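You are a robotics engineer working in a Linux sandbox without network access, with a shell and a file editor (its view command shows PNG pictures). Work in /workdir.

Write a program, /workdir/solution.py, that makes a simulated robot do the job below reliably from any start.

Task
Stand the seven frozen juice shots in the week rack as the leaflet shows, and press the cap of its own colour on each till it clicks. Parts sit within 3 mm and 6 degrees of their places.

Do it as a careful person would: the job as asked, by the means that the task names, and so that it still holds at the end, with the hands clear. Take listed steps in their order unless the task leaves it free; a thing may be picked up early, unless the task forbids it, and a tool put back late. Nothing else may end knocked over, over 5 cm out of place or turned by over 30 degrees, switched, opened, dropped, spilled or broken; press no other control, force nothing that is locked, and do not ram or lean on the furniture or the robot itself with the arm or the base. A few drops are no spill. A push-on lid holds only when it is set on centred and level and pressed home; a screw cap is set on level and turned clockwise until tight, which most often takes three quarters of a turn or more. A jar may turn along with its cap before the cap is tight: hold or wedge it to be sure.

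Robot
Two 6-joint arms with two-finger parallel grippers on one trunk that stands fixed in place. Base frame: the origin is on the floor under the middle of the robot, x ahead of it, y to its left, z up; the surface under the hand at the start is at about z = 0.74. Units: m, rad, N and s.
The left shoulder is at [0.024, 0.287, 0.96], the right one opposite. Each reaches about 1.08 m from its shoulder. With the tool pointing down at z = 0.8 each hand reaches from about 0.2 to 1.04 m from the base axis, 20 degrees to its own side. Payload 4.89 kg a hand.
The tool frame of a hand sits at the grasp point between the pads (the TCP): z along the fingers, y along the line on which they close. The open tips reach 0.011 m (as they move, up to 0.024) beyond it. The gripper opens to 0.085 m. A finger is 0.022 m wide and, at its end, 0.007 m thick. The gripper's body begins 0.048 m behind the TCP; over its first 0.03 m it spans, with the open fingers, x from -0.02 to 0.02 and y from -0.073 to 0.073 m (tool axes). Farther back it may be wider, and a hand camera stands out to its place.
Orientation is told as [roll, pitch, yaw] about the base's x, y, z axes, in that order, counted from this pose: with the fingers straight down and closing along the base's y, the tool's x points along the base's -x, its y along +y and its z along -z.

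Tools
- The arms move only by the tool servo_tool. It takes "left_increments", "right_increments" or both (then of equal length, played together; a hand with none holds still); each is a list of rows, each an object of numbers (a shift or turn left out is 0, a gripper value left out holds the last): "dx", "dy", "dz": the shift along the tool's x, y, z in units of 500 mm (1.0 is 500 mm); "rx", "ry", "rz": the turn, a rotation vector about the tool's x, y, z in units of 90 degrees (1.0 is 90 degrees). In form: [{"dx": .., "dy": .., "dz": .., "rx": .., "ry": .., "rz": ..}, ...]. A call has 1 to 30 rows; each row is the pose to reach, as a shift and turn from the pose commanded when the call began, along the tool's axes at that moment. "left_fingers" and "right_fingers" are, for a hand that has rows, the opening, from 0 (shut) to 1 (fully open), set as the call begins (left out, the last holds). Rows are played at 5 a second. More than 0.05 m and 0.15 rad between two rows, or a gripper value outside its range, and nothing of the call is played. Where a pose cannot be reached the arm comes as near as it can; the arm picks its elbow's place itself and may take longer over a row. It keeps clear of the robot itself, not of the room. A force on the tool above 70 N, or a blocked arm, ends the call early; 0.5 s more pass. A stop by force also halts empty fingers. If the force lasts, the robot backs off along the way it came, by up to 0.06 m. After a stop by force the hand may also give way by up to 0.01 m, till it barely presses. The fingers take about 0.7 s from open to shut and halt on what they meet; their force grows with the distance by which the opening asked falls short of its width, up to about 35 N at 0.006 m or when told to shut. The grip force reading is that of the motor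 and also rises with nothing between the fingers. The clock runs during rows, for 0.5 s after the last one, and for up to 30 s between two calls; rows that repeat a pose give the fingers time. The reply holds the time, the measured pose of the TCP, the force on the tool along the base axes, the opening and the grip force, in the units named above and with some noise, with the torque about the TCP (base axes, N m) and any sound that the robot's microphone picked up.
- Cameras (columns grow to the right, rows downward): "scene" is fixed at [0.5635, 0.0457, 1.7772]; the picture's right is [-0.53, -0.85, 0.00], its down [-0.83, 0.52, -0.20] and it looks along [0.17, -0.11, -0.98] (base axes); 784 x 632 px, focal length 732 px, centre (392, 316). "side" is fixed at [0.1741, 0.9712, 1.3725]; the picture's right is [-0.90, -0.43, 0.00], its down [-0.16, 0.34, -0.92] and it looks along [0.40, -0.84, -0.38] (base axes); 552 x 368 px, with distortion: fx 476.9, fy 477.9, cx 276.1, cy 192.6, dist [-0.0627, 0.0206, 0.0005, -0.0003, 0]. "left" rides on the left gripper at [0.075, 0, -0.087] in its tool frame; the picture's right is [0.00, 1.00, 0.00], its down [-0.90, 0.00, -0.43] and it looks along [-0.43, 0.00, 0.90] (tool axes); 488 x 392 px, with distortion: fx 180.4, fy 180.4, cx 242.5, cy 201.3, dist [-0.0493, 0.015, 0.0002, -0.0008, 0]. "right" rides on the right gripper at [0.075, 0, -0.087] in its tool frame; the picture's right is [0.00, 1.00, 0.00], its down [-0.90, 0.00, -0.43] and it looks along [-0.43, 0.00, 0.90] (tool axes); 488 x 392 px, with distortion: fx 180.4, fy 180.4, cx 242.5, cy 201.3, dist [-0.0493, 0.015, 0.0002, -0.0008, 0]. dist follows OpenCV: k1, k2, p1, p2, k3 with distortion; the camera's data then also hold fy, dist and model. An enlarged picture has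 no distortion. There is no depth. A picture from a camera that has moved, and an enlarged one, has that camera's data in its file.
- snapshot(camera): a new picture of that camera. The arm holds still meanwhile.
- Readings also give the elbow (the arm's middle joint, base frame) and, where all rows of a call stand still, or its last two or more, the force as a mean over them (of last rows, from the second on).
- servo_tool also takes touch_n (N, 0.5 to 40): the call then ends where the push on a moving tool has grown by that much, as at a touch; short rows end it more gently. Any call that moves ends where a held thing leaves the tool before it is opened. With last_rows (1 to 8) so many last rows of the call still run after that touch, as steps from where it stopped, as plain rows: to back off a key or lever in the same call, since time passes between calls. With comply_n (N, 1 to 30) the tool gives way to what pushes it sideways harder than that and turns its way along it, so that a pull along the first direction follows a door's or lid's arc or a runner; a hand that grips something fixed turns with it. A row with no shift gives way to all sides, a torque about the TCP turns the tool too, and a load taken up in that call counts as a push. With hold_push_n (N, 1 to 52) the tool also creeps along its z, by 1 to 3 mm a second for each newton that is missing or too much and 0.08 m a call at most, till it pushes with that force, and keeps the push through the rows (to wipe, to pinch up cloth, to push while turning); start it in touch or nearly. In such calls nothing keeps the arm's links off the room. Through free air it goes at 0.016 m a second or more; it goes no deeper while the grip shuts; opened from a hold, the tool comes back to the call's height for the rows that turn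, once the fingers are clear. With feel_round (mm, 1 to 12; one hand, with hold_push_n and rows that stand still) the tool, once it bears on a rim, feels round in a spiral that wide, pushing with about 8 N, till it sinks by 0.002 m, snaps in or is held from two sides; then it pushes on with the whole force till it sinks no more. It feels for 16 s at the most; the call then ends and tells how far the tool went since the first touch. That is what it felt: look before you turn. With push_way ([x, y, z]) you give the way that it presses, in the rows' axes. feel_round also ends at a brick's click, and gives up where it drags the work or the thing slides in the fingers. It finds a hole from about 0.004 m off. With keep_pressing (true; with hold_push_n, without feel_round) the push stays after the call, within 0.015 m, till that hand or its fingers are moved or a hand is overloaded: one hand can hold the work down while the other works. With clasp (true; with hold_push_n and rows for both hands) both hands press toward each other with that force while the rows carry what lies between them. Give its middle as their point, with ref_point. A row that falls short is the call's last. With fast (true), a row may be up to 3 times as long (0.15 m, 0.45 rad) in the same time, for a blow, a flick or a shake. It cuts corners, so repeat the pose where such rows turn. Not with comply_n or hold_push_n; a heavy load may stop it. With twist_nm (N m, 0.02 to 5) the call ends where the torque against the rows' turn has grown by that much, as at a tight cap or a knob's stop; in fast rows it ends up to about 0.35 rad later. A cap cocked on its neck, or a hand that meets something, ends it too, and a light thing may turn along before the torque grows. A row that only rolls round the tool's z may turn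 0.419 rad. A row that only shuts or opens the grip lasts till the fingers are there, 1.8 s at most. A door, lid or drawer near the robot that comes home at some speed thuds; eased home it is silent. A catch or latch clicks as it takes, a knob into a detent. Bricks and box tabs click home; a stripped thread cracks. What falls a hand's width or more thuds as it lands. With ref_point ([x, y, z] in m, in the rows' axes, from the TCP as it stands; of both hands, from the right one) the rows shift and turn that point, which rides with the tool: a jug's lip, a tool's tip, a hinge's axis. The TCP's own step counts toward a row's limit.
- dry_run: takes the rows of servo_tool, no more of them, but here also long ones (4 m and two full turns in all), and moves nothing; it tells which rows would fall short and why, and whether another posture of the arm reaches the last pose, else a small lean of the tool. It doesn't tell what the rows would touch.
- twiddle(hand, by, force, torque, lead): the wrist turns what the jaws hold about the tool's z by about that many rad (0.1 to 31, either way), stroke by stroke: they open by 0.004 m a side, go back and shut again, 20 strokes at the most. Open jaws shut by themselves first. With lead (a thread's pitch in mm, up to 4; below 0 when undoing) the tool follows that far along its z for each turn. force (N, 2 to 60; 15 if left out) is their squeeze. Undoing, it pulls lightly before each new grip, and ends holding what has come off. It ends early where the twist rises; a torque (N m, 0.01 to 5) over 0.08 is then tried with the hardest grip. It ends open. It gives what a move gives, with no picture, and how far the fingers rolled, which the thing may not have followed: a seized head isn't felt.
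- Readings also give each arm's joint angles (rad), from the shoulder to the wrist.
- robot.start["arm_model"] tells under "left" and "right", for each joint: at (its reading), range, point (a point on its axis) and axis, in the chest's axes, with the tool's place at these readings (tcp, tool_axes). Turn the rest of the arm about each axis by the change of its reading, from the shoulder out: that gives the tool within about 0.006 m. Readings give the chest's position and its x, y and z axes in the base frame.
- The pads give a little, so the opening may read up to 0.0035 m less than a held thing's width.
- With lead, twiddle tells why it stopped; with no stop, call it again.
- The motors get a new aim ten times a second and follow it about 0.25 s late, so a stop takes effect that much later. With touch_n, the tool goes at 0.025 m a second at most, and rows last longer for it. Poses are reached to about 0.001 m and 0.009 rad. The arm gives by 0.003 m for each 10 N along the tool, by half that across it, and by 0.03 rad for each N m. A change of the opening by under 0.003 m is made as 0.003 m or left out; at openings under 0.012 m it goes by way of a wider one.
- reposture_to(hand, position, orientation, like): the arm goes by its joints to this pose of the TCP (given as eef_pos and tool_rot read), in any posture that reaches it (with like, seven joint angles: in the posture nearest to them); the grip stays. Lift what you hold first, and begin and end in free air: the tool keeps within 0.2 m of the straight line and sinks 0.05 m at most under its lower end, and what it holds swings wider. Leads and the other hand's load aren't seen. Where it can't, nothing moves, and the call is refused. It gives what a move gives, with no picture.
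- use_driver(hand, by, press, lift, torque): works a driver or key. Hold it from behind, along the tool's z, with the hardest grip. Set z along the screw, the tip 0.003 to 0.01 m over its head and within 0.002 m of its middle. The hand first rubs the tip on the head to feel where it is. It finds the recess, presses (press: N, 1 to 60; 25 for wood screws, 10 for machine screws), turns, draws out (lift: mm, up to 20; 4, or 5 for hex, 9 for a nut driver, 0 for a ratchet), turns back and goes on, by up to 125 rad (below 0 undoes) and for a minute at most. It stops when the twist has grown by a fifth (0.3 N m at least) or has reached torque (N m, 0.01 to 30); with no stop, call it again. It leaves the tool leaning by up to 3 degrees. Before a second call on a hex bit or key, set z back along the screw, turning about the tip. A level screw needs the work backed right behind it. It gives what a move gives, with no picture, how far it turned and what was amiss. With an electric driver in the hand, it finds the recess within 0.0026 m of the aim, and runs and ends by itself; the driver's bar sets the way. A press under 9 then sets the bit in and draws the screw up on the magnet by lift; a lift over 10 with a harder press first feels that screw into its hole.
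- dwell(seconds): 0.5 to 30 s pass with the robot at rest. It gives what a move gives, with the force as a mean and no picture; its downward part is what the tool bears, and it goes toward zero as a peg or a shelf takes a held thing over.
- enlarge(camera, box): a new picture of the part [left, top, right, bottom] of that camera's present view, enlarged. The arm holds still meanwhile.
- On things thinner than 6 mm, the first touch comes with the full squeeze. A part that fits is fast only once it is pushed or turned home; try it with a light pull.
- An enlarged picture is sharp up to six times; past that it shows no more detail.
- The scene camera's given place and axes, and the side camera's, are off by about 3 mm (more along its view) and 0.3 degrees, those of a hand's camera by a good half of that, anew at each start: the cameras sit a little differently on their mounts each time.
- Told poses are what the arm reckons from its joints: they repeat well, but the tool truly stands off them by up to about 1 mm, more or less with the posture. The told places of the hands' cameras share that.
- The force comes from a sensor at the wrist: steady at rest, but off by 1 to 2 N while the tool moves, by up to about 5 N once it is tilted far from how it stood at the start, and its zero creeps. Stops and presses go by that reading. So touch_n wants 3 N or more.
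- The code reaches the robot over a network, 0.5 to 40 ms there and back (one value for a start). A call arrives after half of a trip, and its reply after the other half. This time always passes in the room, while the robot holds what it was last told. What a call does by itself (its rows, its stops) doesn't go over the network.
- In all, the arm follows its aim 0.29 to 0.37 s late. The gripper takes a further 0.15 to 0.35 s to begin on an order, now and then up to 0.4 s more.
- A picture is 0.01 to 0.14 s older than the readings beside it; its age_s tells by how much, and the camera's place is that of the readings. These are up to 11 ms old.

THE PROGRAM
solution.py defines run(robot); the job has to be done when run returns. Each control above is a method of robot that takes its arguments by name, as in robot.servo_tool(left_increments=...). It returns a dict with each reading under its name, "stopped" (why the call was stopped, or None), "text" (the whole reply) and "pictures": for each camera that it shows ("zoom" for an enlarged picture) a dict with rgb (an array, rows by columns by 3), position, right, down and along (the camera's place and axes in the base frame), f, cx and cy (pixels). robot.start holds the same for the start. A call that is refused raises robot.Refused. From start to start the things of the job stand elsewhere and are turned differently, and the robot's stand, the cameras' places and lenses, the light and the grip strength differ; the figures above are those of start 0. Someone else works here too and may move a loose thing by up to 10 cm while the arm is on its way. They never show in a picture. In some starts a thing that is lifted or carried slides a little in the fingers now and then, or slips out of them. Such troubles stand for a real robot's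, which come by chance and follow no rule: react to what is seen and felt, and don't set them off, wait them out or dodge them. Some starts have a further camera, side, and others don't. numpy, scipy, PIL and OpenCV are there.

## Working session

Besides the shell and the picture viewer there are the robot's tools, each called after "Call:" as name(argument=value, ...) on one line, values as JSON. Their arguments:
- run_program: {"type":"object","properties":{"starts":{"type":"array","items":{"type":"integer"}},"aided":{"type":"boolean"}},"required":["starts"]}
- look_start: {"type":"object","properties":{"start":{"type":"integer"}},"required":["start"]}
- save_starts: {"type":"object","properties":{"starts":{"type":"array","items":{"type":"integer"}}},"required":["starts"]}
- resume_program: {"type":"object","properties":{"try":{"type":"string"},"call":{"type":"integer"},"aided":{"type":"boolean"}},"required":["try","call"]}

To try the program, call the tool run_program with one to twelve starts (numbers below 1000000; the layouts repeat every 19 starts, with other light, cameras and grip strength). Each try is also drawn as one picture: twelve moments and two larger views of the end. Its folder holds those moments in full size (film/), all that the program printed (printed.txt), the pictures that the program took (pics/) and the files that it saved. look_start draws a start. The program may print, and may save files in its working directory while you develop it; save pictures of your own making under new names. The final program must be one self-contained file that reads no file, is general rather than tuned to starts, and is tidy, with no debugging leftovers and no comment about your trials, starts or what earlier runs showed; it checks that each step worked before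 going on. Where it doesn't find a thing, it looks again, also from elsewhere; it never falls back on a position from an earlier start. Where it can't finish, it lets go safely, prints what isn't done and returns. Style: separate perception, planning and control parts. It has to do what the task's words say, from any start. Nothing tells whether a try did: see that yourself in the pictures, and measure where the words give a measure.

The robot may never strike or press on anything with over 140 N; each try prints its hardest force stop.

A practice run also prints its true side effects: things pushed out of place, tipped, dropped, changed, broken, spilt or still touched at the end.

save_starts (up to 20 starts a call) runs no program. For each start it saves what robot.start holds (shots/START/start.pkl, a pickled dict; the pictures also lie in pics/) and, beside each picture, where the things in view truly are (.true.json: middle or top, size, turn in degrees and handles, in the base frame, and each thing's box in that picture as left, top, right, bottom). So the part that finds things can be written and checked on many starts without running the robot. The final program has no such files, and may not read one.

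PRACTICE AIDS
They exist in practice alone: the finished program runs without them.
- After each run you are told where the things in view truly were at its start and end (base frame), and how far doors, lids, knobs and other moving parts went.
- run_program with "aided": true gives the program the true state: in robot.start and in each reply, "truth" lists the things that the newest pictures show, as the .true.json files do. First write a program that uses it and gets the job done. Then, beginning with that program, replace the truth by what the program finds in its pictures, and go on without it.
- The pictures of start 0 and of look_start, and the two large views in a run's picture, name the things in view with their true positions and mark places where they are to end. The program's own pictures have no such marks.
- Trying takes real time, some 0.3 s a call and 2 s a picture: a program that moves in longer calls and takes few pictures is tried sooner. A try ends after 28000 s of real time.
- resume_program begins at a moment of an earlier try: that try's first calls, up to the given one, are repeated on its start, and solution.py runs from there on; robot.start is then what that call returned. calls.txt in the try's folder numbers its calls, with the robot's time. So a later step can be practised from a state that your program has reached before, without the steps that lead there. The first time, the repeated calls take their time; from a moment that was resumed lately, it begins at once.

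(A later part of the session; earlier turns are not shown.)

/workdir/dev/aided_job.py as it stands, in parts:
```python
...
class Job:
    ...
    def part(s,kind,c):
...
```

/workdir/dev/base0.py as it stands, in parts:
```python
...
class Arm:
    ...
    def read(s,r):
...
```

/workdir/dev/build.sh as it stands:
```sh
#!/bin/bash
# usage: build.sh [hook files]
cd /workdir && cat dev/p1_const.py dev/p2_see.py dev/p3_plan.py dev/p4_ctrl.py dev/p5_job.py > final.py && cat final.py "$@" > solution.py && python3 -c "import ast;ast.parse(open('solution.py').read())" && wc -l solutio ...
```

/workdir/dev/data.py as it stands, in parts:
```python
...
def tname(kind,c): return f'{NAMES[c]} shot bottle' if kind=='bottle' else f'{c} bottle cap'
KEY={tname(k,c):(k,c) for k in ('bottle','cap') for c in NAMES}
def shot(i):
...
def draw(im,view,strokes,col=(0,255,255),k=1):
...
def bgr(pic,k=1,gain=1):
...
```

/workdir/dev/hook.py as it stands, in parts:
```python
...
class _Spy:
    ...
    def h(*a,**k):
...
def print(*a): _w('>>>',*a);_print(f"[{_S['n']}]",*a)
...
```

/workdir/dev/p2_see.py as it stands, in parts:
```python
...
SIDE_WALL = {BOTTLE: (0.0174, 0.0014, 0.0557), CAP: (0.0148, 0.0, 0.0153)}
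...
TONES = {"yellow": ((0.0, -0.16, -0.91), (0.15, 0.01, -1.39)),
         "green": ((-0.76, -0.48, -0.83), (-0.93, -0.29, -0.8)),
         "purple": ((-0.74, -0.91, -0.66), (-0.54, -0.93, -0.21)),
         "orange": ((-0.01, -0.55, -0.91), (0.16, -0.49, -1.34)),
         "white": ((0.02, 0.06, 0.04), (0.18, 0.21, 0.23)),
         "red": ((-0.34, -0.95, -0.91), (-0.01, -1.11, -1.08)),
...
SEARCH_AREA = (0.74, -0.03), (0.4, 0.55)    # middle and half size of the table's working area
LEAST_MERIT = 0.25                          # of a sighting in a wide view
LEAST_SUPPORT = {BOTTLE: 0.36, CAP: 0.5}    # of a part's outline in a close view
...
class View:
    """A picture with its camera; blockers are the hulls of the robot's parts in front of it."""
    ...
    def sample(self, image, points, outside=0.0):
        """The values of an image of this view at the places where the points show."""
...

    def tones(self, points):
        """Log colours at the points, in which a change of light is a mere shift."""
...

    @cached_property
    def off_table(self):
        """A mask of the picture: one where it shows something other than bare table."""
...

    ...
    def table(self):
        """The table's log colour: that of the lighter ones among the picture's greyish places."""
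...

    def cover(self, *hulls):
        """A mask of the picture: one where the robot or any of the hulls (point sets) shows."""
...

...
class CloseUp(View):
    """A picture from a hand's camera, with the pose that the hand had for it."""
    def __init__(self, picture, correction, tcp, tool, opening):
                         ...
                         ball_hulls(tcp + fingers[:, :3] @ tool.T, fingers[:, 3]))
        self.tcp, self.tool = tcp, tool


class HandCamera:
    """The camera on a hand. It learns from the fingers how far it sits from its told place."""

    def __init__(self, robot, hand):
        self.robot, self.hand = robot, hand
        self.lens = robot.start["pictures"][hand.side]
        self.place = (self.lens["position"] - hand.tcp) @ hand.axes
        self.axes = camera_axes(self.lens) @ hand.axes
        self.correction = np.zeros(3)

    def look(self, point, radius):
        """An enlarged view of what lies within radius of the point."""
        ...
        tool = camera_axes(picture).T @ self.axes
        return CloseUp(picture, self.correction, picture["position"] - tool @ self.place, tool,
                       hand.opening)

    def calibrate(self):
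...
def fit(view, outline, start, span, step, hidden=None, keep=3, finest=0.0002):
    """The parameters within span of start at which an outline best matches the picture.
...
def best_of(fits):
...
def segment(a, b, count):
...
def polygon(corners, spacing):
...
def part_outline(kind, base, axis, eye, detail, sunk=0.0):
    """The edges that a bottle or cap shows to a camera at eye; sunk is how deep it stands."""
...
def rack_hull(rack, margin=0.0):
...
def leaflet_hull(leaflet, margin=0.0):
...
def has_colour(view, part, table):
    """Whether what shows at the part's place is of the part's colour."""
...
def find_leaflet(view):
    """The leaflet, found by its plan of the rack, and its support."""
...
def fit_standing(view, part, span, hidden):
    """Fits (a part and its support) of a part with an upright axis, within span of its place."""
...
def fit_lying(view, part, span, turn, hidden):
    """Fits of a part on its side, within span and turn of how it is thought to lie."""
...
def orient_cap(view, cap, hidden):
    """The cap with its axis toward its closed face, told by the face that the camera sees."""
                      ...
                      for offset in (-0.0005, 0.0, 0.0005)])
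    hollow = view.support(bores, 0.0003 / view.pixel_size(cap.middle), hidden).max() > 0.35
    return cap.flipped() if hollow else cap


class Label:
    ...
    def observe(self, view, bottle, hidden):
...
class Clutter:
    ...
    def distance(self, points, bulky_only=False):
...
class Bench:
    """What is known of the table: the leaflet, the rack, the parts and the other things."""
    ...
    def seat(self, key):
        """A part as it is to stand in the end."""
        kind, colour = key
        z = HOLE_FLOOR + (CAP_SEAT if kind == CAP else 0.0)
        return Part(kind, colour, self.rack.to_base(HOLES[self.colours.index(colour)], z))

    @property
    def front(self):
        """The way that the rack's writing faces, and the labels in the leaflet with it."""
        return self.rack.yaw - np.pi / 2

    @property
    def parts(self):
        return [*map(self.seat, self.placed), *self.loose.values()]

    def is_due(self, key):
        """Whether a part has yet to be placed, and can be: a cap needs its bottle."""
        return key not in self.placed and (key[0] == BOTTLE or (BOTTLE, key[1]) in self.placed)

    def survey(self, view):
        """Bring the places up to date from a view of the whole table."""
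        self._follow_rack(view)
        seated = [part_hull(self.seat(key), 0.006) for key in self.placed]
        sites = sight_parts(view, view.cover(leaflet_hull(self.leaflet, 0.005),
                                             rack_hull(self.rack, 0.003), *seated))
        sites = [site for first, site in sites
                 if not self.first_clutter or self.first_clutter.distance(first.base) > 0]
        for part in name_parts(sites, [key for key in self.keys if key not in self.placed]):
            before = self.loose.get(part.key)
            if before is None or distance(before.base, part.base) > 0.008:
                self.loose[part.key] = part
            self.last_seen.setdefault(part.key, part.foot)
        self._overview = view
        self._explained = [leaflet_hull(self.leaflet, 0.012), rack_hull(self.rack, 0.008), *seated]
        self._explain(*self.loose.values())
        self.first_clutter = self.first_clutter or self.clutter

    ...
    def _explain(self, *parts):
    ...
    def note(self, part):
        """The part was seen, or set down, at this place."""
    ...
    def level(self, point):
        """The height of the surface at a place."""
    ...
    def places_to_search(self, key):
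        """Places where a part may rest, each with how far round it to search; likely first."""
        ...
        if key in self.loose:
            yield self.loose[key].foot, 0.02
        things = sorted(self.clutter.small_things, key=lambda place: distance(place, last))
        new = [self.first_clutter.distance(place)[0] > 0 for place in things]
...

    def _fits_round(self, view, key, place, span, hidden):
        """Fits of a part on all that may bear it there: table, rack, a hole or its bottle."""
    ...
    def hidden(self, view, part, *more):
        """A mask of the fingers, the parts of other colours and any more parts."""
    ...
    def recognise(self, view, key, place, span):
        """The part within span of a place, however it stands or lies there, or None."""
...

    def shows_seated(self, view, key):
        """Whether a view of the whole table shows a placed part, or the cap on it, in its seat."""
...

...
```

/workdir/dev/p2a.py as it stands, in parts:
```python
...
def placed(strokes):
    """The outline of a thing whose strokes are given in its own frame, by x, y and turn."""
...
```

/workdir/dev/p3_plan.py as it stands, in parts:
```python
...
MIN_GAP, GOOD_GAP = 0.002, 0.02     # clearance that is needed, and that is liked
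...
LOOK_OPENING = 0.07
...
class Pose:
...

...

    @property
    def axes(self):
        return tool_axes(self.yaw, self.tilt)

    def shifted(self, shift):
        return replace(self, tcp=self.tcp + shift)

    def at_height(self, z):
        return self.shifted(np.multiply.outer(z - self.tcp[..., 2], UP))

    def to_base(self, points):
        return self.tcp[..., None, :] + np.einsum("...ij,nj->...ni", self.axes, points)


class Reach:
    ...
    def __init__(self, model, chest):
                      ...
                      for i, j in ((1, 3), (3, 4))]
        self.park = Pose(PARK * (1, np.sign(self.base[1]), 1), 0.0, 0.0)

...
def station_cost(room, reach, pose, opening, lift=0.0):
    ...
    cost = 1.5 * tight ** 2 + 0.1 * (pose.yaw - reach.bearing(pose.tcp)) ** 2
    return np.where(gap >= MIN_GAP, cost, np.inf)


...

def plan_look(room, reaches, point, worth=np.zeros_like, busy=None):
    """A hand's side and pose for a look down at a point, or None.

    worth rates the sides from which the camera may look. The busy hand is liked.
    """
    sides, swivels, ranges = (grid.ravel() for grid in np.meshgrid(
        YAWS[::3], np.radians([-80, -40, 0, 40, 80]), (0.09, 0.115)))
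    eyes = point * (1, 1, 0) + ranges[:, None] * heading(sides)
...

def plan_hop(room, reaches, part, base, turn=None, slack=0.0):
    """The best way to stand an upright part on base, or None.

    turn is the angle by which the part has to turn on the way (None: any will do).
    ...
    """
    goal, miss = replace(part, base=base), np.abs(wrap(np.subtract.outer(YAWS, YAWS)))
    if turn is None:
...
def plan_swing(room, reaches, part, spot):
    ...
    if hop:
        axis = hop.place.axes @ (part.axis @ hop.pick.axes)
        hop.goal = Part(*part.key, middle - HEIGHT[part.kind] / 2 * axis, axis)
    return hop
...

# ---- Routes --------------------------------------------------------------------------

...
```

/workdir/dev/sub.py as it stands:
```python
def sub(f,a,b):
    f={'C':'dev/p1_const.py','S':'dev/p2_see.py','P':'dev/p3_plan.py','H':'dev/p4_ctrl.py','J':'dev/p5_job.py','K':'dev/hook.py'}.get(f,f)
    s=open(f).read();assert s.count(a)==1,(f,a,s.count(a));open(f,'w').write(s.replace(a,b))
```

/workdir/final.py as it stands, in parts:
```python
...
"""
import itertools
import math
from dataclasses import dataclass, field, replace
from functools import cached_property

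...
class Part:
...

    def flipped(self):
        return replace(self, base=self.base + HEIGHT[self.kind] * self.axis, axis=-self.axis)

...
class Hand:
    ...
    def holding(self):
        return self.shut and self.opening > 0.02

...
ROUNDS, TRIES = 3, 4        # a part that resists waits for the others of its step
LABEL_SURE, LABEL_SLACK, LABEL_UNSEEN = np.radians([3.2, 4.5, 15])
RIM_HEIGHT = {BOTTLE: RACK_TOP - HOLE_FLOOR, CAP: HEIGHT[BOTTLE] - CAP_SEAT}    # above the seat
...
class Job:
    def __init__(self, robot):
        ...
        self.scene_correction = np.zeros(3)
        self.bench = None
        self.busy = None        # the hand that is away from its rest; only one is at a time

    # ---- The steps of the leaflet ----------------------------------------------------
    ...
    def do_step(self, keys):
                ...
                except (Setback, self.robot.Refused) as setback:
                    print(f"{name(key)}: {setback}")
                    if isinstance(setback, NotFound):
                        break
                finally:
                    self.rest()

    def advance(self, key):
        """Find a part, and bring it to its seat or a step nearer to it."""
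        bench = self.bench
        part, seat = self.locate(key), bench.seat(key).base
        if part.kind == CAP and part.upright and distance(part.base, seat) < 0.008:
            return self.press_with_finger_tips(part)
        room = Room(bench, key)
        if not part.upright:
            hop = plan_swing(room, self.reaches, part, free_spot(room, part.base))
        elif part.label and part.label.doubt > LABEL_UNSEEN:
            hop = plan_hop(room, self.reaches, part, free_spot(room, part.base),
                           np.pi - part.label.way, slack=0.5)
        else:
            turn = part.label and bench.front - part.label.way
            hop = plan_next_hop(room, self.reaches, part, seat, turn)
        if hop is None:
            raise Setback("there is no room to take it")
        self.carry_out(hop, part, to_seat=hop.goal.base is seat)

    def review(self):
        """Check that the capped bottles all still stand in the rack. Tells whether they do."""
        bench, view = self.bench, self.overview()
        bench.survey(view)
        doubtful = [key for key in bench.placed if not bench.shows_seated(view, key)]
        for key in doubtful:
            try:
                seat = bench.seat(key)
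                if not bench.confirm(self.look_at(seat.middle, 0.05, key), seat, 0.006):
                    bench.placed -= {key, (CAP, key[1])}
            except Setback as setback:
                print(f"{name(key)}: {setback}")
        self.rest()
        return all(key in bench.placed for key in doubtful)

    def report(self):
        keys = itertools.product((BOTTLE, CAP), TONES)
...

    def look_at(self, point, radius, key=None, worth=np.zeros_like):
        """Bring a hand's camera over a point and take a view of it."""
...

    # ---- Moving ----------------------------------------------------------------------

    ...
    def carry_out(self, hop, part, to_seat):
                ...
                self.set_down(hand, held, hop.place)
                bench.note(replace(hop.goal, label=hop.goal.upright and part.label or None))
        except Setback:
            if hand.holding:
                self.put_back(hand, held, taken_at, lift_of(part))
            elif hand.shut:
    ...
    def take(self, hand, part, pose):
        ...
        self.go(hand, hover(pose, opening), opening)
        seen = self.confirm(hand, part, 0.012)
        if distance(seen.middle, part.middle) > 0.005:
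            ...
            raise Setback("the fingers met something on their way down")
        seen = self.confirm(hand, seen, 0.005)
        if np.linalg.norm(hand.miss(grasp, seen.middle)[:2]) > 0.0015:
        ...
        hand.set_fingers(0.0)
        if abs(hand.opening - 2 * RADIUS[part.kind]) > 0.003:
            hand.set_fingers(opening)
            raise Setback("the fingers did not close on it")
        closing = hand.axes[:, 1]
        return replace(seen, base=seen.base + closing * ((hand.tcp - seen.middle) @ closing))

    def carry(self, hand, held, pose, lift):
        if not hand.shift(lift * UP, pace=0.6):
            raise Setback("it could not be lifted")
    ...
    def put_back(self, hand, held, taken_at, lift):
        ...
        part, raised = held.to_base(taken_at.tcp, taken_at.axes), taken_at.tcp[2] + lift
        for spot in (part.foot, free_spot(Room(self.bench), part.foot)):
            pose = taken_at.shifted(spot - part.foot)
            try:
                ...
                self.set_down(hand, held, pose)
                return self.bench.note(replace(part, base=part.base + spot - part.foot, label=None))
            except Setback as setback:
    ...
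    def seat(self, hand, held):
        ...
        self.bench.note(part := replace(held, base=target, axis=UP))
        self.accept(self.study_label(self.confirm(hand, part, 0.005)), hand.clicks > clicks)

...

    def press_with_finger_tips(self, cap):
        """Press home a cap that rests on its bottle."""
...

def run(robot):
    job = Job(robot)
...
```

View /workdir/v/a.png

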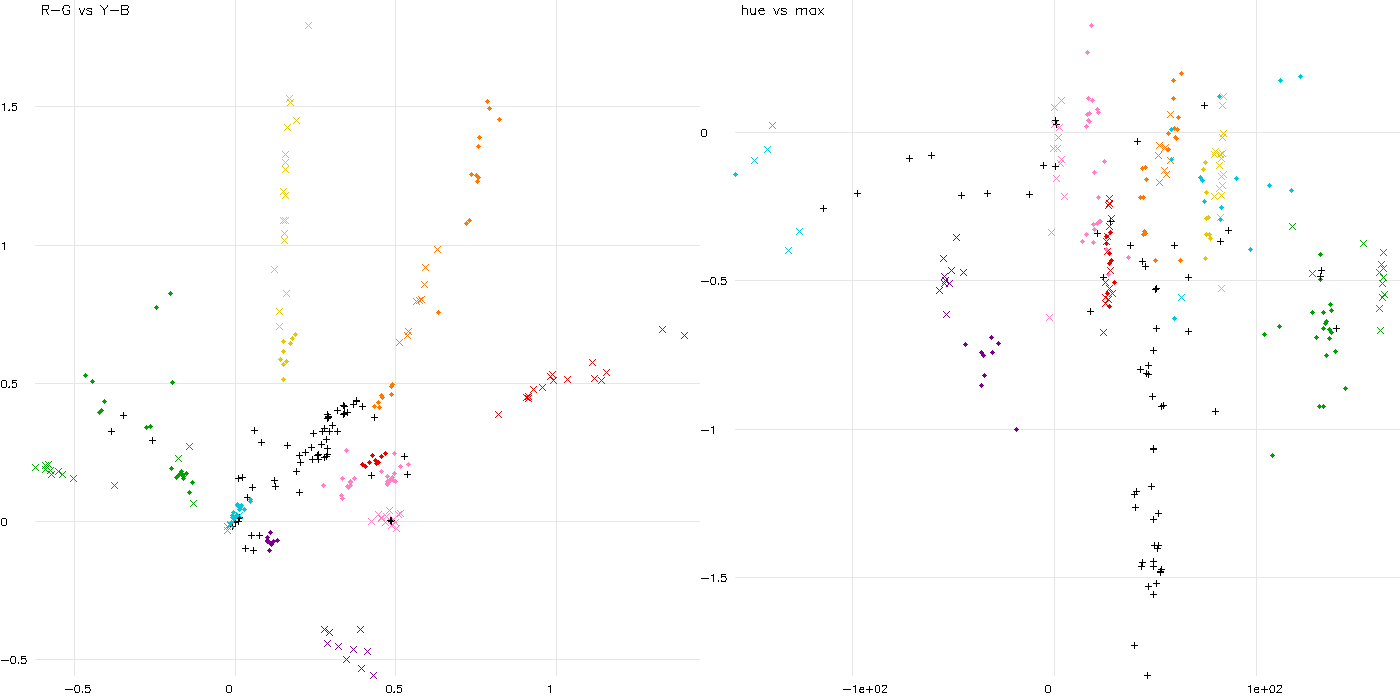

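```bash
cd /workdir && cat > /tmp/e.py <<'E'
import sys;sys.path.insert(0,'dev')
from sub import sub
sub('S','''CAP_BORE = 0.0118
''','''NECK_SIDE = np.array([(0.0175, 0.058), (0.0142, 0.0665), (0.0117, 0.068), (0.0117, 0.082)])
CAP_BORE = 0.0118
''')
sub('S','''
SEARCH_AREA =''','''HUES = {"yellow": (68, 98), "green": (98, 180), "purple": (-75, -10), "orange": (37, 68),
        "red": (10, 36), "pink": (-10, 38)}    # in degrees, whatever the light

SEARCH_AREA =''')
sub('S','''

# ---- The leaflet and the rack''','''

def chroma(tones):
    """Log colours as complex numbers, whose angle is their hue."""
    red, green, blue = np.moveaxis(tones, -1, 0)
    return red - green + 1j * ((red + green) / 2 - blue)


def may_have_colour(view, part, hidden):
    """Whether the side that a part turns to a close view shows the part's hue."""
    heights = (0.008, 0.016, 0.026, 0.05) if part.kind == BOTTLE else (0.004, 0.012)
    points = np.vstack([part.ring(RADIUS[part.kind], height, 24) for height in heights])
    outward, toward = (unit(np.cross(way - part.base, part.axis)) for way in (points, view.origin))
    points = points[outward @ toward > 0.5]
    if part.kind == CAP:
        near_face = HEIGHT[CAP] * ((view.origin - part.middle) @ part.axis > 0)
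        points = np.vstack([points, part.ring(0.0133, near_face)])
    points = points[view.sample(hidden, points, outside=1.0) < 0.5]
    if len(points) < 6:
        return False
    tone = np.median(view.tones(points) - view.table, 0)
    usual = np.array(TONES[part.colour][part.kind == CAP])
    if tone.max() < usual.max() - 0.85:
        return False
    if part.colour not in HUES:
        return abs(chroma(tone)) < 0.17
    low, high = HUES[part.colour]
    return (low < np.angle(chroma(tone), deg=True) < high
            and abs(chroma(tone)) > 0.3 * abs(chroma(usual)))


# ---- The leaflet and the rack''')
sub('S','has_colour(view, part, view.table)]','may_have_colour(view, part, hidden)]')
sub('S','''class Label:
''','''def orient_bottle(view, bottle, hidden):
    """A lying bottle with its axis toward the end at which its neck shows."""
    def neck(part):
        beside = unit(np.cross(part.axis, view.origin - part.base))
        middles = part.base + NECK_SIDE[:, 1:] * part.axis
        sides = [middles + side * NECK_SIDE[:, :1] * beside for side in (-1, 1)]
        strokes = np.concatenate([*(segment(line[i], line[i + 1], 4) for line in sides
                                    for i in (0, 2)), polygon(part.ring(*NECK_SIDE[-1]), 1.0)[::2]])
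        ways = np.array([part.axis, beside])
        return fit(view, lambda shift: strokes + (shift @ ways)[..., None, None, :], (0, 0),
                   (0.002, 0.001), 0.0005, hidden, finest=0.0003)[0][1]

    reversed_ = replace(bottle, base=bottle.base + sum(SIDE_WALL[BOTTLE][1:]) * bottle.axis,
                        axis=-bottle.axis)
    return max((bottle, reversed_), key=neck)


class Label:
''')
E
python3 /tmp/e.py; dev/build.sh; cat > dev/t35.py <<'E'
from rep import *
import rep
from t33 import E,mk
from t34 import R
from multiprocessing import Pool
cv2.setNumThreads(1)
def one(i):
    if i>=len(E):
        e=R[i-len(E)];v=view(e);p=Part(*e['res']);return '' if may_have_colour(v,p,v.cover()) else f"{e['run']} {e['n']} {p.key}"
    e=E[i];v=view(e);b=mk(e);key=e['key'];t=e['truth'][tname(*key)];c=np.array(t['centre'])
    place=c+np.random.default_rng(i).uniform(-.015,.015,3);place[2]=b.level(place);h=b.hidden(v,Part(*key,place))
    F=sorted([f for f in b._fits_round(v,key,place,0.03,h) if may_have_colour(v,f[0],h)],key=lambda f:-f[1])
    if not F: return 'none'
    p,s=F[0];o=''
    if p.kind==BOTTLE and p.lying:
        sup=[];f0=rep.fit
        def spy(*a,**k): r=f0(*a,**k);sup.append(r[0][1]);return r
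        rep.fit=spy;p=orient_bottle(v,p,h);rep.fit=f0;o=' neck %.2f %.2f'%(max(sup),min(sup))
    err=np.linalg.norm(p.middle-c);far=[f[1] for f in F if np.linalg.norm(np.cross(f[0].middle-v.origin,unit(c-v.origin)))>0.035]
    return f"{s:.2f}{o}"+(f' BAD{1000*err:.0f}' if err>.005 else '')+(f' far {max(far):.2f}' if far else '')
if __name__=='__main__':
    X=Pool(2).map(one,range(len(E)+len(R)))
    for i in range(0,len(E),3):
        t=E[i]['truth'][tname(*E[i]['key'])];l=' | '.join(X[i:i+3])
        if any(w in l for w in('BAD','neck','none','far')): print(i//3,name(E[i]['key']),t['tilt'],t['centre'][2],l)
    print(len(R),[x for x in X[len(E):] if x])
E
python3 dev/t35.py
```

```text
1880 solution.py
1 green bottle 0 0.811 0.72 far 0.40 | 0.68 | 0.66 far 0.29
4 orange bottle 0 0.811 0.70 far 0.39 | 0.64 | 0.39 BAD35
6 green bottle 0 0.811 0.73 far 0.42 | 0.74 | 0.69
8 orange bottle 90 0.787 0.70 neck 0.60 0.35 far 0.35 | 0.65 neck 0.53 0.26 far 0.37 | 0.65 neck 0.41 0.20
9 pink bottle 90 0.788 0.71 neck 0.62 0.16 | 0.66 neck 0.64 0.11 far 0.37 | 0.71 neck 0.70 0.17
15 orange bottle 90 0.758 0.67 neck 0.50 0.20 | 0.67 neck 0.43 0.22 | 0.56 neck 0.51 0.14
17 green bottle 94 0.776 0.54 neck 0.50 0.31 BAD23 far 0.40 | 0.38 neck 0.29 0.02 BAD17 far 0.38 | 0.42 neck 0.42 0.29 BAD19
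18 pink bottle 90 0.758 0.58 neck 0.44 0.14 | 0.55 neck 0.45 0.19 far 0.25 | 0.48 neck 0.42 0.12
19 orange bottle 90 0.758 0.58 neck 0.51 0.24 | 0.65 neck 0.40 0.24 | 0.57 neck 0.32 0.24
20 green bottle 90 0.758 0.68 neck 0.43 0.25 | 0.58 neck 0.47 0.43 far 0.55 | 0.57 neck 0.39 0.21
22 white bottle 90 0.758 0.66 neck 0.48 0.29 far 0.37 | 0.51 neck 0.40 0.30 | 0.60 neck 0.47 0.31 far 0.35
25 green cap 90 0.755 0.54 BAD7 | 0.78 | 0.41
26 yellow cap 90 0.785 0.82 | 0.44 BAD7 | 0.69
29 purple cap 30 0.766 0.61 BAD13 | 0.49 BAD20 | 0.58 BAD19
30 green bottle 90 0.758 0.63 neck 0.56 0.34 | 0.60 neck 0.36 0.19 | 0.67 neck 0.44 0.28
32 pink bottle 90 0.758 0.61 neck 0.52 0.31 far 0.41 | 0.57 neck 0.41 0.34 | 0.52 neck 0.40 0.17 far 0.23
101 ["011_start6 316 ('bottle', 'pink')"]
```

```bash
cd /workdir && cat runs/01[01]_start*/trace.txt | grep "recognise" | grep -v NONE | awk '{print $4, $7, $3}' | sort -k1,1 -k2,2n | awk '{c[$1]++; if(c[$1]<=8) print}' | tr '\n' ';'; echo; cat runs/01[01]_start*/trace.txt | grep " confirm" | grep -v NONE | awk '{print $5}' | sort -n | head -8 | tr '\n' ' '; cat > dev/t36.py <<'E'
from rep import *
from t34 import feat
L=entries('011_start6')
e=[e for e in L if e['n']==316][0];v=view(e);p=Part(*e['res']);print(feat(v,p,v.cover()),v.table)
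im=bgr(v.pic);draw(im,v,part_outline(p.kind,p.base,p.axis,v.origin,3));cv2.imwrite('v/a.png',im)
E
python3 dev/t36.py
```

```text
bottle 0.42 white;bottle 0.44 white;bottle 0.45 white;bottle 0.45 white;bottle 0.45 white;bottle 0.46 white;bottle 0.47 white;bottle 0.47 white;cap 0.60 pink;cap 0.61 pink;cap 0.61 pink;cap 0.61 pink;cap 0.62 pink;cap 0.63 pink;cap 0.63 pink;cap 0.63 pink;
0.42 0.44 0.46 0.46 0.46 0.47 0.48 0.48 [ 0.27382684  0.1305362  -0.3948462 ] [4.715372  4.5023375 4.4419556]
```

View /workdir/v/a.png

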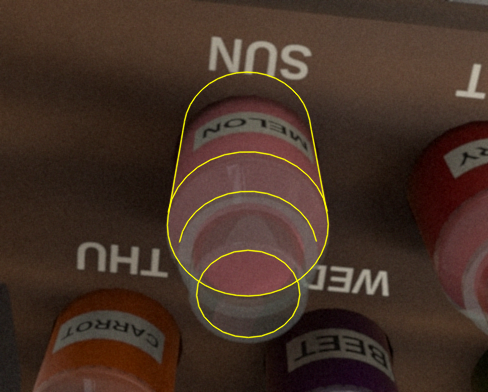

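```bash
cd /workdir && cat > /tmp/e.py <<'E'
import sys;sys.path.insert(0,'dev')
from sub import sub
def between(f,a,b):
    s=open({'S':'dev/p2_see.py','P':'dev/p3_plan.py','J':'dev/p5_job.py'}[f]).read();i=s.index(a);return s[i:s.index(b,i)]
# --- perception
sub('S',between('S','    @cached_property\n    def table(self):','    def cover('),'')
sub('S','''        self.tcp, self.tool = tcp, tool
''','''        self.tcp, self.tool = tcp, tool
        self.table = self._light_grey()     # the table's log colour

    def _light_grey(self):
        tones = np.log(self._smooth[::4, ::4].reshape(-1, 3) + 6)
        purity, brightness = np.ptp(tones, axis=1), tones.mean(1)
        greyish = purity <= max(np.percentile(purity, 20), 0.35)
        low, high = np.percentile(brightness[greyish], (60, 90))
        return np.median(tones[greyish & (brightness >= low) & (brightness <= high)], 0)
''')
sub('S','''        self.correction = np.zeros(3)
''','''        self.correction = np.zeros(3)
        self._table_tones = []      # one for each view; not every view shows the table
''')
sub('S','''        return CloseUp(picture, self.correction, picture["position"] - tool @ self.place, tool,
                       hand.opening)
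''','''        view = CloseUp(picture, self.correction, picture["position"] - tool @ self.place, tool,
                       hand.opening)
        self._table_tones.append(view.table)
        view.table = np.median(self._table_tones, 0)
        return view
''')
sub('S','heights = (0.008, 0.016, 0.026, 0.05) if','heights = (0.012, 0.024, 0.029, 0.049) if')
sub('S','.max() > 0.35\n','.max() > 0.52\n')
sub('S',between('S','''        kind, colour = key
        hidden = self.hidden(view, Part(*key, place))''','    def shows_seated'),'''        kind, colour = key
        hidden, least = self.hidden(view, Part(*key, place)), LEAST_SUPPORT[kind]
        least += 0.05 * (span > KNOWN_SPAN)
        fits = [(part, support) for part, support in self._fits_round(view, key, place, span, hidden)
                if support > least and may_have_colour(view, part, hidden)]
        if not fits:
            return None
        part = self.orient(view, best_of(fits)[0])
        if kind == BOTTLE and part.upright:
            before = self.loose.get(key)
            same = before and before.label and distance(before.base, part.base) < 0.006
            part.label = before.label if same else Label(colour)
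            part.label.observe(view, part, hidden)
        return part

    def orient(self, view, part):
        """The part the right way round, as its outline alone does not tell its ends apart."""
        if part.kind == CAP:
            return orient_cap(view, part, self.hidden(view, part))
        return orient_bottle(view, part, self.hidden(view, part)) if part.lying else part

    def confirm(self, view, part, span):
        """The part within span of where and how it is thought to rest, or None."""
        hidden = self.hidden(view, part)
        fits = (fit_lying(view, part, span, 0.2, hidden) if part.lying
                else fit_standing(view, part, span, hidden))
        seen, support = best_of(fits)
        if support < LEAST_SUPPORT[part.kind]:
            return None
        if seen.label and seen.upright:
            seen.label.observe(view, seen, hidden)
        return seen

''')
sub('S','yield self.loose[key].foot, 0.02\n','yield self.loose[key].foot, KNOWN_SPAN\n')
sub('S','''LEAST_MERIT =''','''KNOWN_SPAN = 0.02                           # how far a part may be from where it was sighted
LEAST_MERIT =''')
sub('C','''    def flipped(self):
''','''    @property
    def top(self):
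        return 2 * self.middle - self.foot

    def width(self, way):
        """Its width along a direction that is square to its axis, or along it."""
        return HEIGHT[self.kind] if abs(way @ self.axis) > 0.7 else 2 * RADIUS[self.kind]

    def moved_to(self, foot):
        return replace(self, base=self.base + foot - self.foot)

    def flipped(self):
''')
sub('H','self.opening > 0.02','self.opening > 0.008')
# --- planning
sub('P','''        self.park = Pose(PARK''','''        self.mishaps = []       # poses at which something went wrong; plans rather avoid them
        self.park = Pose(PARK''')
sub('P','''    return np.where(gap >= MIN_GAP, cost, np.inf)
''','''    for mishap in reach.mishaps:
        cost += ((distance(pose.tcp[..., :2], mishap.tcp[:2]) < 0.03)
                 & (np.abs(pose.yaw - mishap.yaw) < 0.4))
    return np.where(gap >= MIN_GAP, cost, np.inf)
''')
sub('P','def plan_look(room, reaches, point, worth=np.zeros_like, busy=None):','def plan_look(room, reaches, point, worth, slanting, busy):')
sub('P','''    worth rates the sides from which the camera may look. The busy hand is liked.
''','''    worth rates the sides from which the camera may look. A slanting look shows upright faces
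    better. The busy hand is liked.
''')
sub('P','(0.09, 0.115)))','(0.17, 0.2) if slanting else (0.09, 0.115)))')
sub('P','''    @property
    def turn(self):
        return wrap(self.place.yaw - self.pick.yaw)
''','''    @property
    def turn(self):
        return wrap(self.place.yaw - self.pick.yaw)

    def with_goal_of(self, part):
        """The hop with its goal worked out from how the hand holds the part at the pick."""
        held = part.to_tool(self.pick.tcp, self.pick.axes)
        return replace(self, goal=held.to_base(self.place.tcp, self.place.axes))
''')
sub('P','''def plan_hop(room, reaches, part, base, turn=None, slack=0.0):
    """The best way to stand an upright part on base, or None.
''','''def plan_hop(room, reaches, part, foot, turn=None, slack=0.0):
    """The best way to move a standing part to a place, or None.
''')
sub('P','goal, miss = replace(part, base=base), ','goal, miss = part.moved_to(foot), ')
sub('P',between('P','''    if hop:
        axis = hop.place.axes''','# ---- Routes'),'''    return hop and hop.with_goal_of(part)


def plan_shift(room, reaches, part, spot):
    """The best way to lay a lying part on spot with its top toward the robot, or None."""
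    goal, choices = part.moved_to(spot), []
    holds = [(0.0, 0.009, 0.0)] if part.kind == BOTTLE else [
        (0.0, 0.006, 0.0), (np.pi / 2, 0.003, 0.3), (np.pi / 2, -0.0095, 0.6)]
    for (across, below, cost), tilt in itertools.product(holds, (*TILTS, *-TILTS[1:])):
        yaws = bearing(part.axis) + across + np.array([0.0, np.pi])
        depth = finger_tip(part.width(heading(yaws[0] + np.pi / 2))) - below
        picks, places = (Pose(middle - depth * tool_axes(ways, tilt)[..., 2], ways, tilt)
                         for middle, ways in ((part.middle, yaws), (goal.middle, YAWS)))
        askew = np.abs(wrap(bearing(-part.axis) + YAWS - yaws[:, None]))
        choices.append((picks, places, cost + abs(tilt) + 0.3 * askew))
    hop = cheapest_hop(room, reaches, part, goal, choices)
    return hop and hop.with_goal_of(part)


def free_spots(room, near):
    """A few free places on the table that both hands reach: roomy, and near the given point."""
    x, y = np.meshgrid(np.arange(0.48, 0.76, 0.02), np.arange(-0.24, 0.25, 0.02))
    spots = np.column_stack([x.ravel(), y.ravel(), np.full(x.size, TABLE)])
    merits = np.minimum(room.gap(spots + 0.01 * UP), 0.085) - 0.1 * distance(spots, near)
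    for _ in range(3):
        spot = spots[merits.argmax()]
        merits[distance(spots, spot) < 0.07] = -np.inf
        yield spot


def first_plan(plans):
    return next(filter(None, plans), None)


def plan_aside(room, reaches, part, near, turn=None):
    """A way to move a part to a free spot as it rests, turned by about that angle, or None."""
    return first_plan(plan_shift(room, reaches, part, spot) if part.lying
                      else plan_hop(room, reaches, part, spot, turn, slack=0.5)
                      for spot in free_spots(room, near))


def plan_righting(room, reaches, part):
    """The next hop that brings a fallen part nearer to upright, or None."""
    return (first_plan(plan_swing(room, reaches, part, spot) for spot in free_spots(room, part.base))
            or plan_aside(room, reaches, part, part.base))


def plan_seating(room, reaches, part, seat, turn):
    """The hop to the seat if that goes well, else the first of two by way of a free spot."""
    direct = plan_hop(room, reaches, part, seat, turn)
    if direct and direct.cost < 2.0:
        return direct
    first = plan_aside(room, reaches, part, (part.base + seat) / 2, turn)
    if not (first and direct):
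        return first or direct
    second = plan_hop(room, reaches, first.goal, seat, turn and turn - first.turn)
    return first if second and max(first.cost, second.cost) + 0.8 < direct.cost else direct


def plan_press(room, reaches, part, stroke=np.zeros(3)):
    """A hand's side and pose whose shut finger tips touch a part's top, or None.

    The hand has room to go on from there by the stroke.
    """
    choices = []
    for (side, reach), tilt in itertools.product(reaches.items(), TILTS):
        lowest = np.array([0.009 if tilt else 0.0, 0.0, finger_tip(0.0)])
        poses = Pose(part.top - tool_axes(YAWS, tilt) @ lowest, YAWS, tilt)
        costs = 2 * tilt + sum(station_cost(room, reach, poses.shifted(share * stroke), 0.0)
                               for share in (0, 1)) / 2
        if part.lying:
            costs += np.abs(heading(YAWS) @ part.axis) * 0.5
        choices.append((costs.min(), side, poses[costs.argmin()]))
    cost, side, pose = min(choices, key=lambda choice: choice[0])
    return (side, pose) if np.isfinite(cost) else None


def roomiest_stroke(room, part):
    """The short level stroke that takes a part farthest from the things that hem it in."""
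    strokes = 0.03 * heading(YAWS)
    gaps = room.gap(part_balls(part)[:, :3] + np.linspace(0, strokes, 4)[1:, :, None])
    return strokes[np.minimum(gaps.min(-1), 0.04).sum(0).argmax()]


''')
# --- job
sub('J',between('J','    def advance(self, key):','    def review(self):'),'''    def advance(self, key):
        """Find a part, and bring it to its seat or a step nearer to it."""
        bench = self.bench
        part, seat, room = self.locate(key), bench.seat(key).base, Room(bench, key)
        if part.kind == CAP and part.upright and distance(part.base, seat) < 0.008:
            return self.press_with_finger_tips(part)
        if not part.upright:
            hop = plan_righting(room, self.reaches, part)
        elif part.label and part.label.doubt > LABEL_UNSEEN:
            hop = plan_aside(room, self.reaches, part, part.base, np.pi - part.label.way)
        else:
            turn = part.label and bench.front - part.label.way
            hop = plan_seating(room, self.reaches, part, seat, turn)
        if hop is None:
            return self.make_room(part)
        self.carry_out(hop, part, to_seat=np.allclose(hop.goal.base, seat))

    def make_room(self, part):
        """Set aside a loose part that is in the way of taking this one, or else drag this one."""
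        bench = self.bench
        for other in sorted(bench.loose.values(), key=lambda p: distance(p.middle, part.middle)):
            if other.key != part.key and distance(other.middle, part.middle) < 0.08:
                other = self.locate(other.key)
                hop = plan_aside(Room(bench, other.key), self.reaches, other, other.base)
                if hop:
                    return self.carry_out(hop, other, to_seat=False)
        if part.kind == BOTTLE and not part.lying:
            raise Setback("there is no room to take it")
        stroke = roomiest_stroke(Room(bench, part.key), part)
        hand = self.touch_top(part, Room(bench, part.key), stroke)
        hand.shift(stroke * (1.5 if part.lying else 1.0), pace=0.1)
        hand.set_fingers(0.0)
        bench.note(part.moved_to(part.foot + stroke))

''')
sub('J','''                    print(f"{name(key)}: {setback}")
                    if isinstance''','''                    print(f"{name(key)}: {setback}")
                    if self.busy:
                        self.busy.reach.mishaps.append(self.busy.pose)
                    if isinstance''')
sub('J',between('J','    def look_at(self','    # ---- Moving'),'''    def look_at(self, point, radius, key=None, worth=np.zeros_like, slanting=False):
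        """Bring a hand's camera over a point and take a view of it."""
        plan = plan_look(Room(self.bench, key), self.reaches, point, worth, slanting,
                         self.busy and self.busy.side)
        if plan is None:
            raise Setback("no hand can get a look at it")
        side, pose = plan
        self.go(self.hands[side], pose, LOOK_OPENING)
        return self.cameras[side].look(point, radius)

    def locate(self, key):
        """Find a part with a hand's camera: its place, how it lies, and a bottle's label."""
        bench = self.bench
        for place, span in bench.places_to_search(key):
            with contextlib.suppress(Setback):
                view = self.look_at(place + HEIGHT[key[0]] / 2 * UP, 0.035 + span, key)
                part = bench.recognise(view, key, place, span)
                if part and (span > KNOWN_SPAN or part.lying):
                    part = self.look_again(part, view.origin)
                if part:
                    bench.note(part := self.study_label(part))
                    return part
            bench.loose.pop(key, None)
        raise NotFound("it was not found")

    def look_again(self, part, first_eye):
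        """Make sure of a part that is not as expected, from a side that shows more of it."""
        on_edge = part.lying and part.kind == CAP
        way = part.axis if on_edge else unit(np.cross(
            part.axis if part.lying else first_eye - part.middle, UP))
        view = self.look_at(part.middle, 0.06, part.key,
                            lambda sides: np.abs(heading(sides) @ way), on_edge)
        return self.bench.orient(view, self.confirm(view, part, 0.005))

    def study_label(self, part):
        """Look at an upright bottle from other sides till it is sure where its label faces."""
        for _ in range(3):
            if part.label and part.label.doubt > LABEL_SURE:
                view = self.look_at(part.middle, 0.045, part.key, part.label.worth)
                part = self.confirm(view, part, 0.006)
        return part

    def glance(self, hand, part, span):
        """The part as the hand's camera shows it from where the hand is."""
        return self.confirm(self.cameras[hand.side].look(part.middle, 0.05), part, span)

    def confirm(self, view, part, span):
        seen = self.bench.confirm(view, part, span)
        if seen is None:
            raise Setback("it is not where it should be")
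        return seen

''')
sub('C','import itertools\n','import contextlib\nimport itertools\n')
sub('J','seen = self.confirm(hand, part, 0.012)','seen = self.glance(hand, part, 0.012)')
sub('J','seen = self.confirm(hand, seen, 0.005)','seen = self.glance(hand, seen, 0.005)')
sub('J','self.study_label(self.confirm(hand, part, 0.005))','self.study_label(self.glance(hand, part, 0.005))')
sub('J','''        if abs(hand.opening - 2 * RADIUS[part.kind]) > 0.003:
            hand.set_fingers(opening)
            raise Setback("the fingers did not close on it")
        closing = hand.axes[:, 1]
''','''        closing = hand.axes[:, 1]
        if abs(hand.opening - part.width(closing)) > 0.003:
            hand.set_fingers(opening)
            raise Setback("the fingers did not close on it")
''')
sub('J','''                bench.note(replace(hop.goal, label=hop.goal.upright and part.label or None))
        except Setback:
            if hand.holding:
''','''                bench.note(hop.goal)
        except Setback:
            hand.reach.mishaps.append(hand.pose)
            if hand.holding:
''')
sub('J','''        for spot in (part.foot, free_spot(Room(self.bench), part.foot)):
''','''        for spot in (part.foot, *free_spots(Room(self.bench), part.foot)):
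''')
sub('J','return self.bench.note(replace(part, base=part.base + spot - part.foot, label=None))','return self.bench.note(replace(part.moved_to(spot), label=None))')
sub('J',between('J','    def press_with_finger_tips','def run(robot)'),'''    def touch_top(self, part, room, stroke=np.zeros(3)):
        """Set shut finger tips lightly on a part. Gives the hand."""
        plan = plan_press(room, self.reaches, part, stroke)
        if plan is None:
            raise Setback("there is no room for the finger tips")
        hand, pose = self.hands[plan[0]], plan[1]
        self.go(hand, hover(pose, 0.0), 0.0)
        if hand.lower(hand.tcp[2] - pose.tcp[2] + 0.005, touch=5.0):
            raise Setback("the finger tips did not meet it")
        if hand.tcp[2] > pose.tcp[2] + 0.008:
            raise Setback("the finger tips met something else")
        return hand

    def press_with_finger_tips(self, cap):
        """Press home a cap that rests on its bottle."""
        hand = self.touch_top(cap, Room(self.bench, cap.key, (BOTTLE, cap.colour)))
        hand.push_down(30.0)
        hand.shift(0.015 * UP)
        hand.move([hover(hand.pose, 0.0)], LOOK_OPENING, pace=0.6)
        self.accept(self.glance(hand, cap, 0.005))

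    def accept(self, part):
        """Count a part that was seen in its seat as placed, unless its label is askew."""
        if part.label and abs(wrap(part.label.way - self.bench.front)) > LABEL_SLACK:
            self.askew.append(part.key)
            if self.askew.count(part.key) < TRIES:
                raise Setback("its label does not face the front")
        del self.bench.loose[part.key]
        self.bench.placed.add(part.key)


''')
sub('J','''        self.accept(self.study_label(self.glance(hand, part, 0.005)), hand.clicks > clicks)
''','''        if held.kind == CAP and hand.clicks == clicks:
            raise Setback("it did not click")
        self.accept(self.study_label(self.glance(hand, part, 0.005)))
''')
sub('J','''        self.bench = None
''','''        self.bench = None
        self.askew = []         # a bottle's key for each time that its label was seated askew
''')
sub('J','np.radians([3.2, 4.5, 15])','np.radians([3.2, 4.0, 15])')
E
python3 /tmp/e.py; dev/build.sh; grep -n "free_spot\b\|plan_next_hop" final.py dev/*.py | grep -v aided
```

```text
1983 solution.py
dev/plan_test.py:30:                hop=plan_next_hop(room,R,part,seat,turn)
```

```bash
cd /workdir && cat > /tmp/e.py <<'E'
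import sys;sys.path.insert(0,'dev')
from sub import sub
sub('J','''        """Set shut finger tips lightly on a part. Gives the hand."""''','''        """Set shut finger tips lightly on a part. Gives the hand, and its height as planned."""''')
sub('J','''            raise Setback("the finger tips met something else")
        return hand
''','''            raise Setback("the finger tips met something else")
        return hand, pose.tcp[2]
''')
sub('J','''        hand = self.touch_top(part, Room(bench, part.key), stroke)''','''        hand, _ = self.touch_top(part, Room(bench, part.key), stroke)''')
sub('J','''        hand = self.touch_top(cap, Room(self.bench, cap.key, (BOTTLE, cap.colour)))
        hand.push_down(30.0)
        hand.shift(0.015 * UP)
        hand.move([hover(hand.pose, 0.0)], LOOK_OPENING, pace=0.6)
''','''        self.refits[cap.key] += 1
        hand, seated = self.touch_top(cap, Room(self.bench, cap.key, (BOTTLE, cap.colour)))
        clicks = hand.clicks
        hand.push_down(30.0)
        hand.shift(0.015 * UP)
        if hand.clicks == clicks and not hand.lower(0.015) and hand.tcp[2] > seated + 0.0008:
            raise Setback("it does not go home")
        hand.move([hover(hand.pose, 0.0)], pace=0.6)
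        hand.set_fingers(LOOK_OPENING)
''')
sub('J','''            self.askew.append(part.key)
            if self.askew.count(part.key) < TRIES:
''','''            self.refits[part.key] += 1
            if self.refits[part.key] < TRIES:
''')
sub('J','''        self.askew = []         # a bottle's key for each time that its label was seated askew
''','''        self.refits = Counter()     # how often each part was in its seat, but not quite right
''')
sub('J','''        if part.kind == CAP and part.upright and distance(part.base, seat) < 0.008:
''','''        on_bottle = part.kind == CAP and part.upright and distance(part.base, seat) < 0.008
        if on_bottle and self.refits[key] != 2:     # after two presses it is set on anew
''')
sub('J','''        self.carry_out(hop, part, to_seat=np.allclose(hop.goal.base, seat))
''','''        self.refits[key] += on_bottle
        self.carry_out(hop, part, to_seat=np.allclose(hop.goal.base, seat))
''')
sub('C','import math\n','import math\nfrom collections import Counter\n')
sub('dev/plan_test.py','plan_next_hop','plan_seating')
E
python3 /tmp/e.py; dev/build.sh; cat dev/plan_test.py; cat > dev/t37.py <<'E'
"""planner on random fallen parts"""
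from rep import *
import time
from multiprocessing import Pool
cv2.setNumThreads(1)
def one(i):
    s,T,S=shot(i);v=View(s['pictures']['scene']);t=T['week rack']
    lf,_=find_leaflet(v);b=Bench(lf,Frame(*t['centre'][:2],math.radians(t['yaw'])),list(TONES))
    R={k:Reach(s['arm_model'][k],np.array(s['chest position'])) for k in('left','right')}
    b.loose={KEY[n]:Part(*KEY[n],np.array([*t['centre'][:2],TABLE])) for n,t in T.items() if n in KEY};b.last_seen={k:p.foot for k,p in b.loose.items()}
    v.blockers=[h for k in R for h in R[k].hulls(Pose(np.array(s[k+'_eef_pos']),0.,0.))]
    b._overview=v;b._explained=[leaflet_hull(lf,.012),rack_hull(b.rack,.008)];b._explain(*b.loose.values())
    rng=np.random.default_rng(i);out=[]
    for key in list(b.loose)[:9]:
        p=b.loose[key];room=Room(b,key)
        for _ in range(50):
            m=p.base+np.append(rng.normal(0,.05,2),0)
            if key[0]==CAP and rng.random()<.6: f=Part(*key,m).flipped();w='flip'
            else: ax=heading(rng.uniform(-3.2,3.2));f=Part(*key,m+RADIUS[key[0]]*UP-HEIGHT[key[0]]/2*ax,ax);w='lie'
            if room.gap(part_balls(f)[:,:3]).min()>.005: break
        t0=time.time();h=plan_righting(room,R,f);dt=time.time()-t0
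        r='none' if h is None else 'swing' if abs(h.goal.axis[2]-f.axis[2])>.5 else 'shift'
        if r=='shift':
            h2=plan_righting(room,R,h.goal);r+='+none' if h2 is None else '+swing' if abs(h2.goal.axis[2]-f.axis[2])>.5 else '+shift'
        if r=='swing' and w=='lie' and h.goal.axis[2]<.99: r='WRONG'
        if h is None:
            near=min(np.linalg.norm(o.middle-f.middle) for k,o in b.loose.items() if k!=key)
            st=roomiest_stroke(room,f);r+=' near' if near<.08 else ' drag' if plan_press(room,R,f,st) else f' STUCK {np.round(f.middle,2)}'
        out.append((key[0],w,r,dt))
    return out
if __name__=='__main__':
    X=[x for r in Pool(2).map(one,range(19)) for x in r]
    print(*sorted(Counter(x[:3] for x in X).items()),sep='\n');print(max(x[3] for x in X),np.mean([x[3] for x in X]))
E
time python3 dev/t37.py
```

```text
1991 solution.py
import sys,time;sys.path.insert(0,'dev')
from data import *
exec(open('final.py').read())
from multiprocessing import Pool
D=math.degrees
def setup(i):
    s,T,S=shot(i);R={k:Reach(s['arm_model'][k],np.array(s['chest position'])) for k in('left','right')}
    A=[h for k in R for h in R[k].hulls(Pose(np.array(s[k+'_eef_pos']),0.0,0.0))]
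    v=View(s['pictures']['scene'],0.0,A);lf,_=find_leaflet(v);rk,_=find_rack(v,lf);t=T['week rack']
    c=np.array([t['centre'][0]-rk.x,t['centre'][1]-rk.y,0]);v=View(s['pictures']['scene'],c,A)
    b=Bench(Frame(lf.x+c[0],lf.y+c[1],lf.yaw),Frame(*t['centre'][:2],math.radians(t['yaw'])),read_leaflet(View(s['pictures']['scene']),lf));b.survey(v)
    lab={}
    for n,t in T.items():
        if n in KEY: b.note(Part(*KEY[n],np.array([*t['centre'][:2],TABLE])));lab[KEY[n]]=math.radians(t['yaw']-90)
    return b,R,lab
def one(i):
    cv2.setNumThreads(1);b,R,lab=setup(i);out=[];t0=time.time()
    for row,kind in itertools.product(ROWS,(BOTTLE,CAP)):
        for hole in row:
            key=kind,b.colours[hole]
            if key not in b.loose: out.append('??');b.placed.add(key);continue
            room=Room(b,key);part=b.loose[key];o=''
            if kind==BOTTLE:
                lk=plan_look(room,R,part.middle,lambda s:1.0*(abs(wrap(s-lab[key]))<1.25))
                if not lk: o+='NOLOOK'
                elif abs(wrap(bearing(lk[1].to_base(CAMERA[None])[0]-part.base)-lab[key]))>1.3: o+='nolabel'
            elif not plan_look(room,R,part.middle): o+='NOLOOK'
            seat=b.seat(key).base;turn=b.front-lab[key] if kind==BOTTLE else None
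            for _ in range(3):
                hop=plan_seating(room,R,part,seat,turn)
                if not hop: o+=f'NOPLAN({name(key)})';break
                o+=f'{hop.side[0]}{D(hop.pick.tilt):.0f}:{hop.cost:.1f}'
                if hop.goal.base is seat: break
                part=hop.goal;turn=turn and turn-hop.turn;o+='>'
            out.append(o);b.loose.pop(key);b.placed.add(key)
    return f'{i} '+' '.join(out)+f' {time.time()-t0:.0f}s'
if __name__=='__main__': print('\n'.join(Pool(2).map(one,[int(a) for a in sys.argv[1:]] or range(19))))
(('bottle', 'lie', 'none drag'), 5)
(('bottle', 'lie', 'none near'), 7)
(('bottle', 'lie', 'shift+shift'), 8)
(('bottle', 'lie', 'shift+swing'), 41)
(('bottle', 'lie', 'swing'), 72)
(('cap', 'flip', 'swing'), 26)
(('cap', 'lie', 'none STUCK [ 0.87 -0.36  0.76]'), 1)
(('cap', 'lie', 'shift+shift'), 1)
(('cap', 'lie', 'shift+swing'), 8)
(('cap', 'lie', 'swing'), 2)
0.5379030704498291 0.20981036710460282
real	0m34.230s
user	1m5.602s
sys	0m0.903s
```

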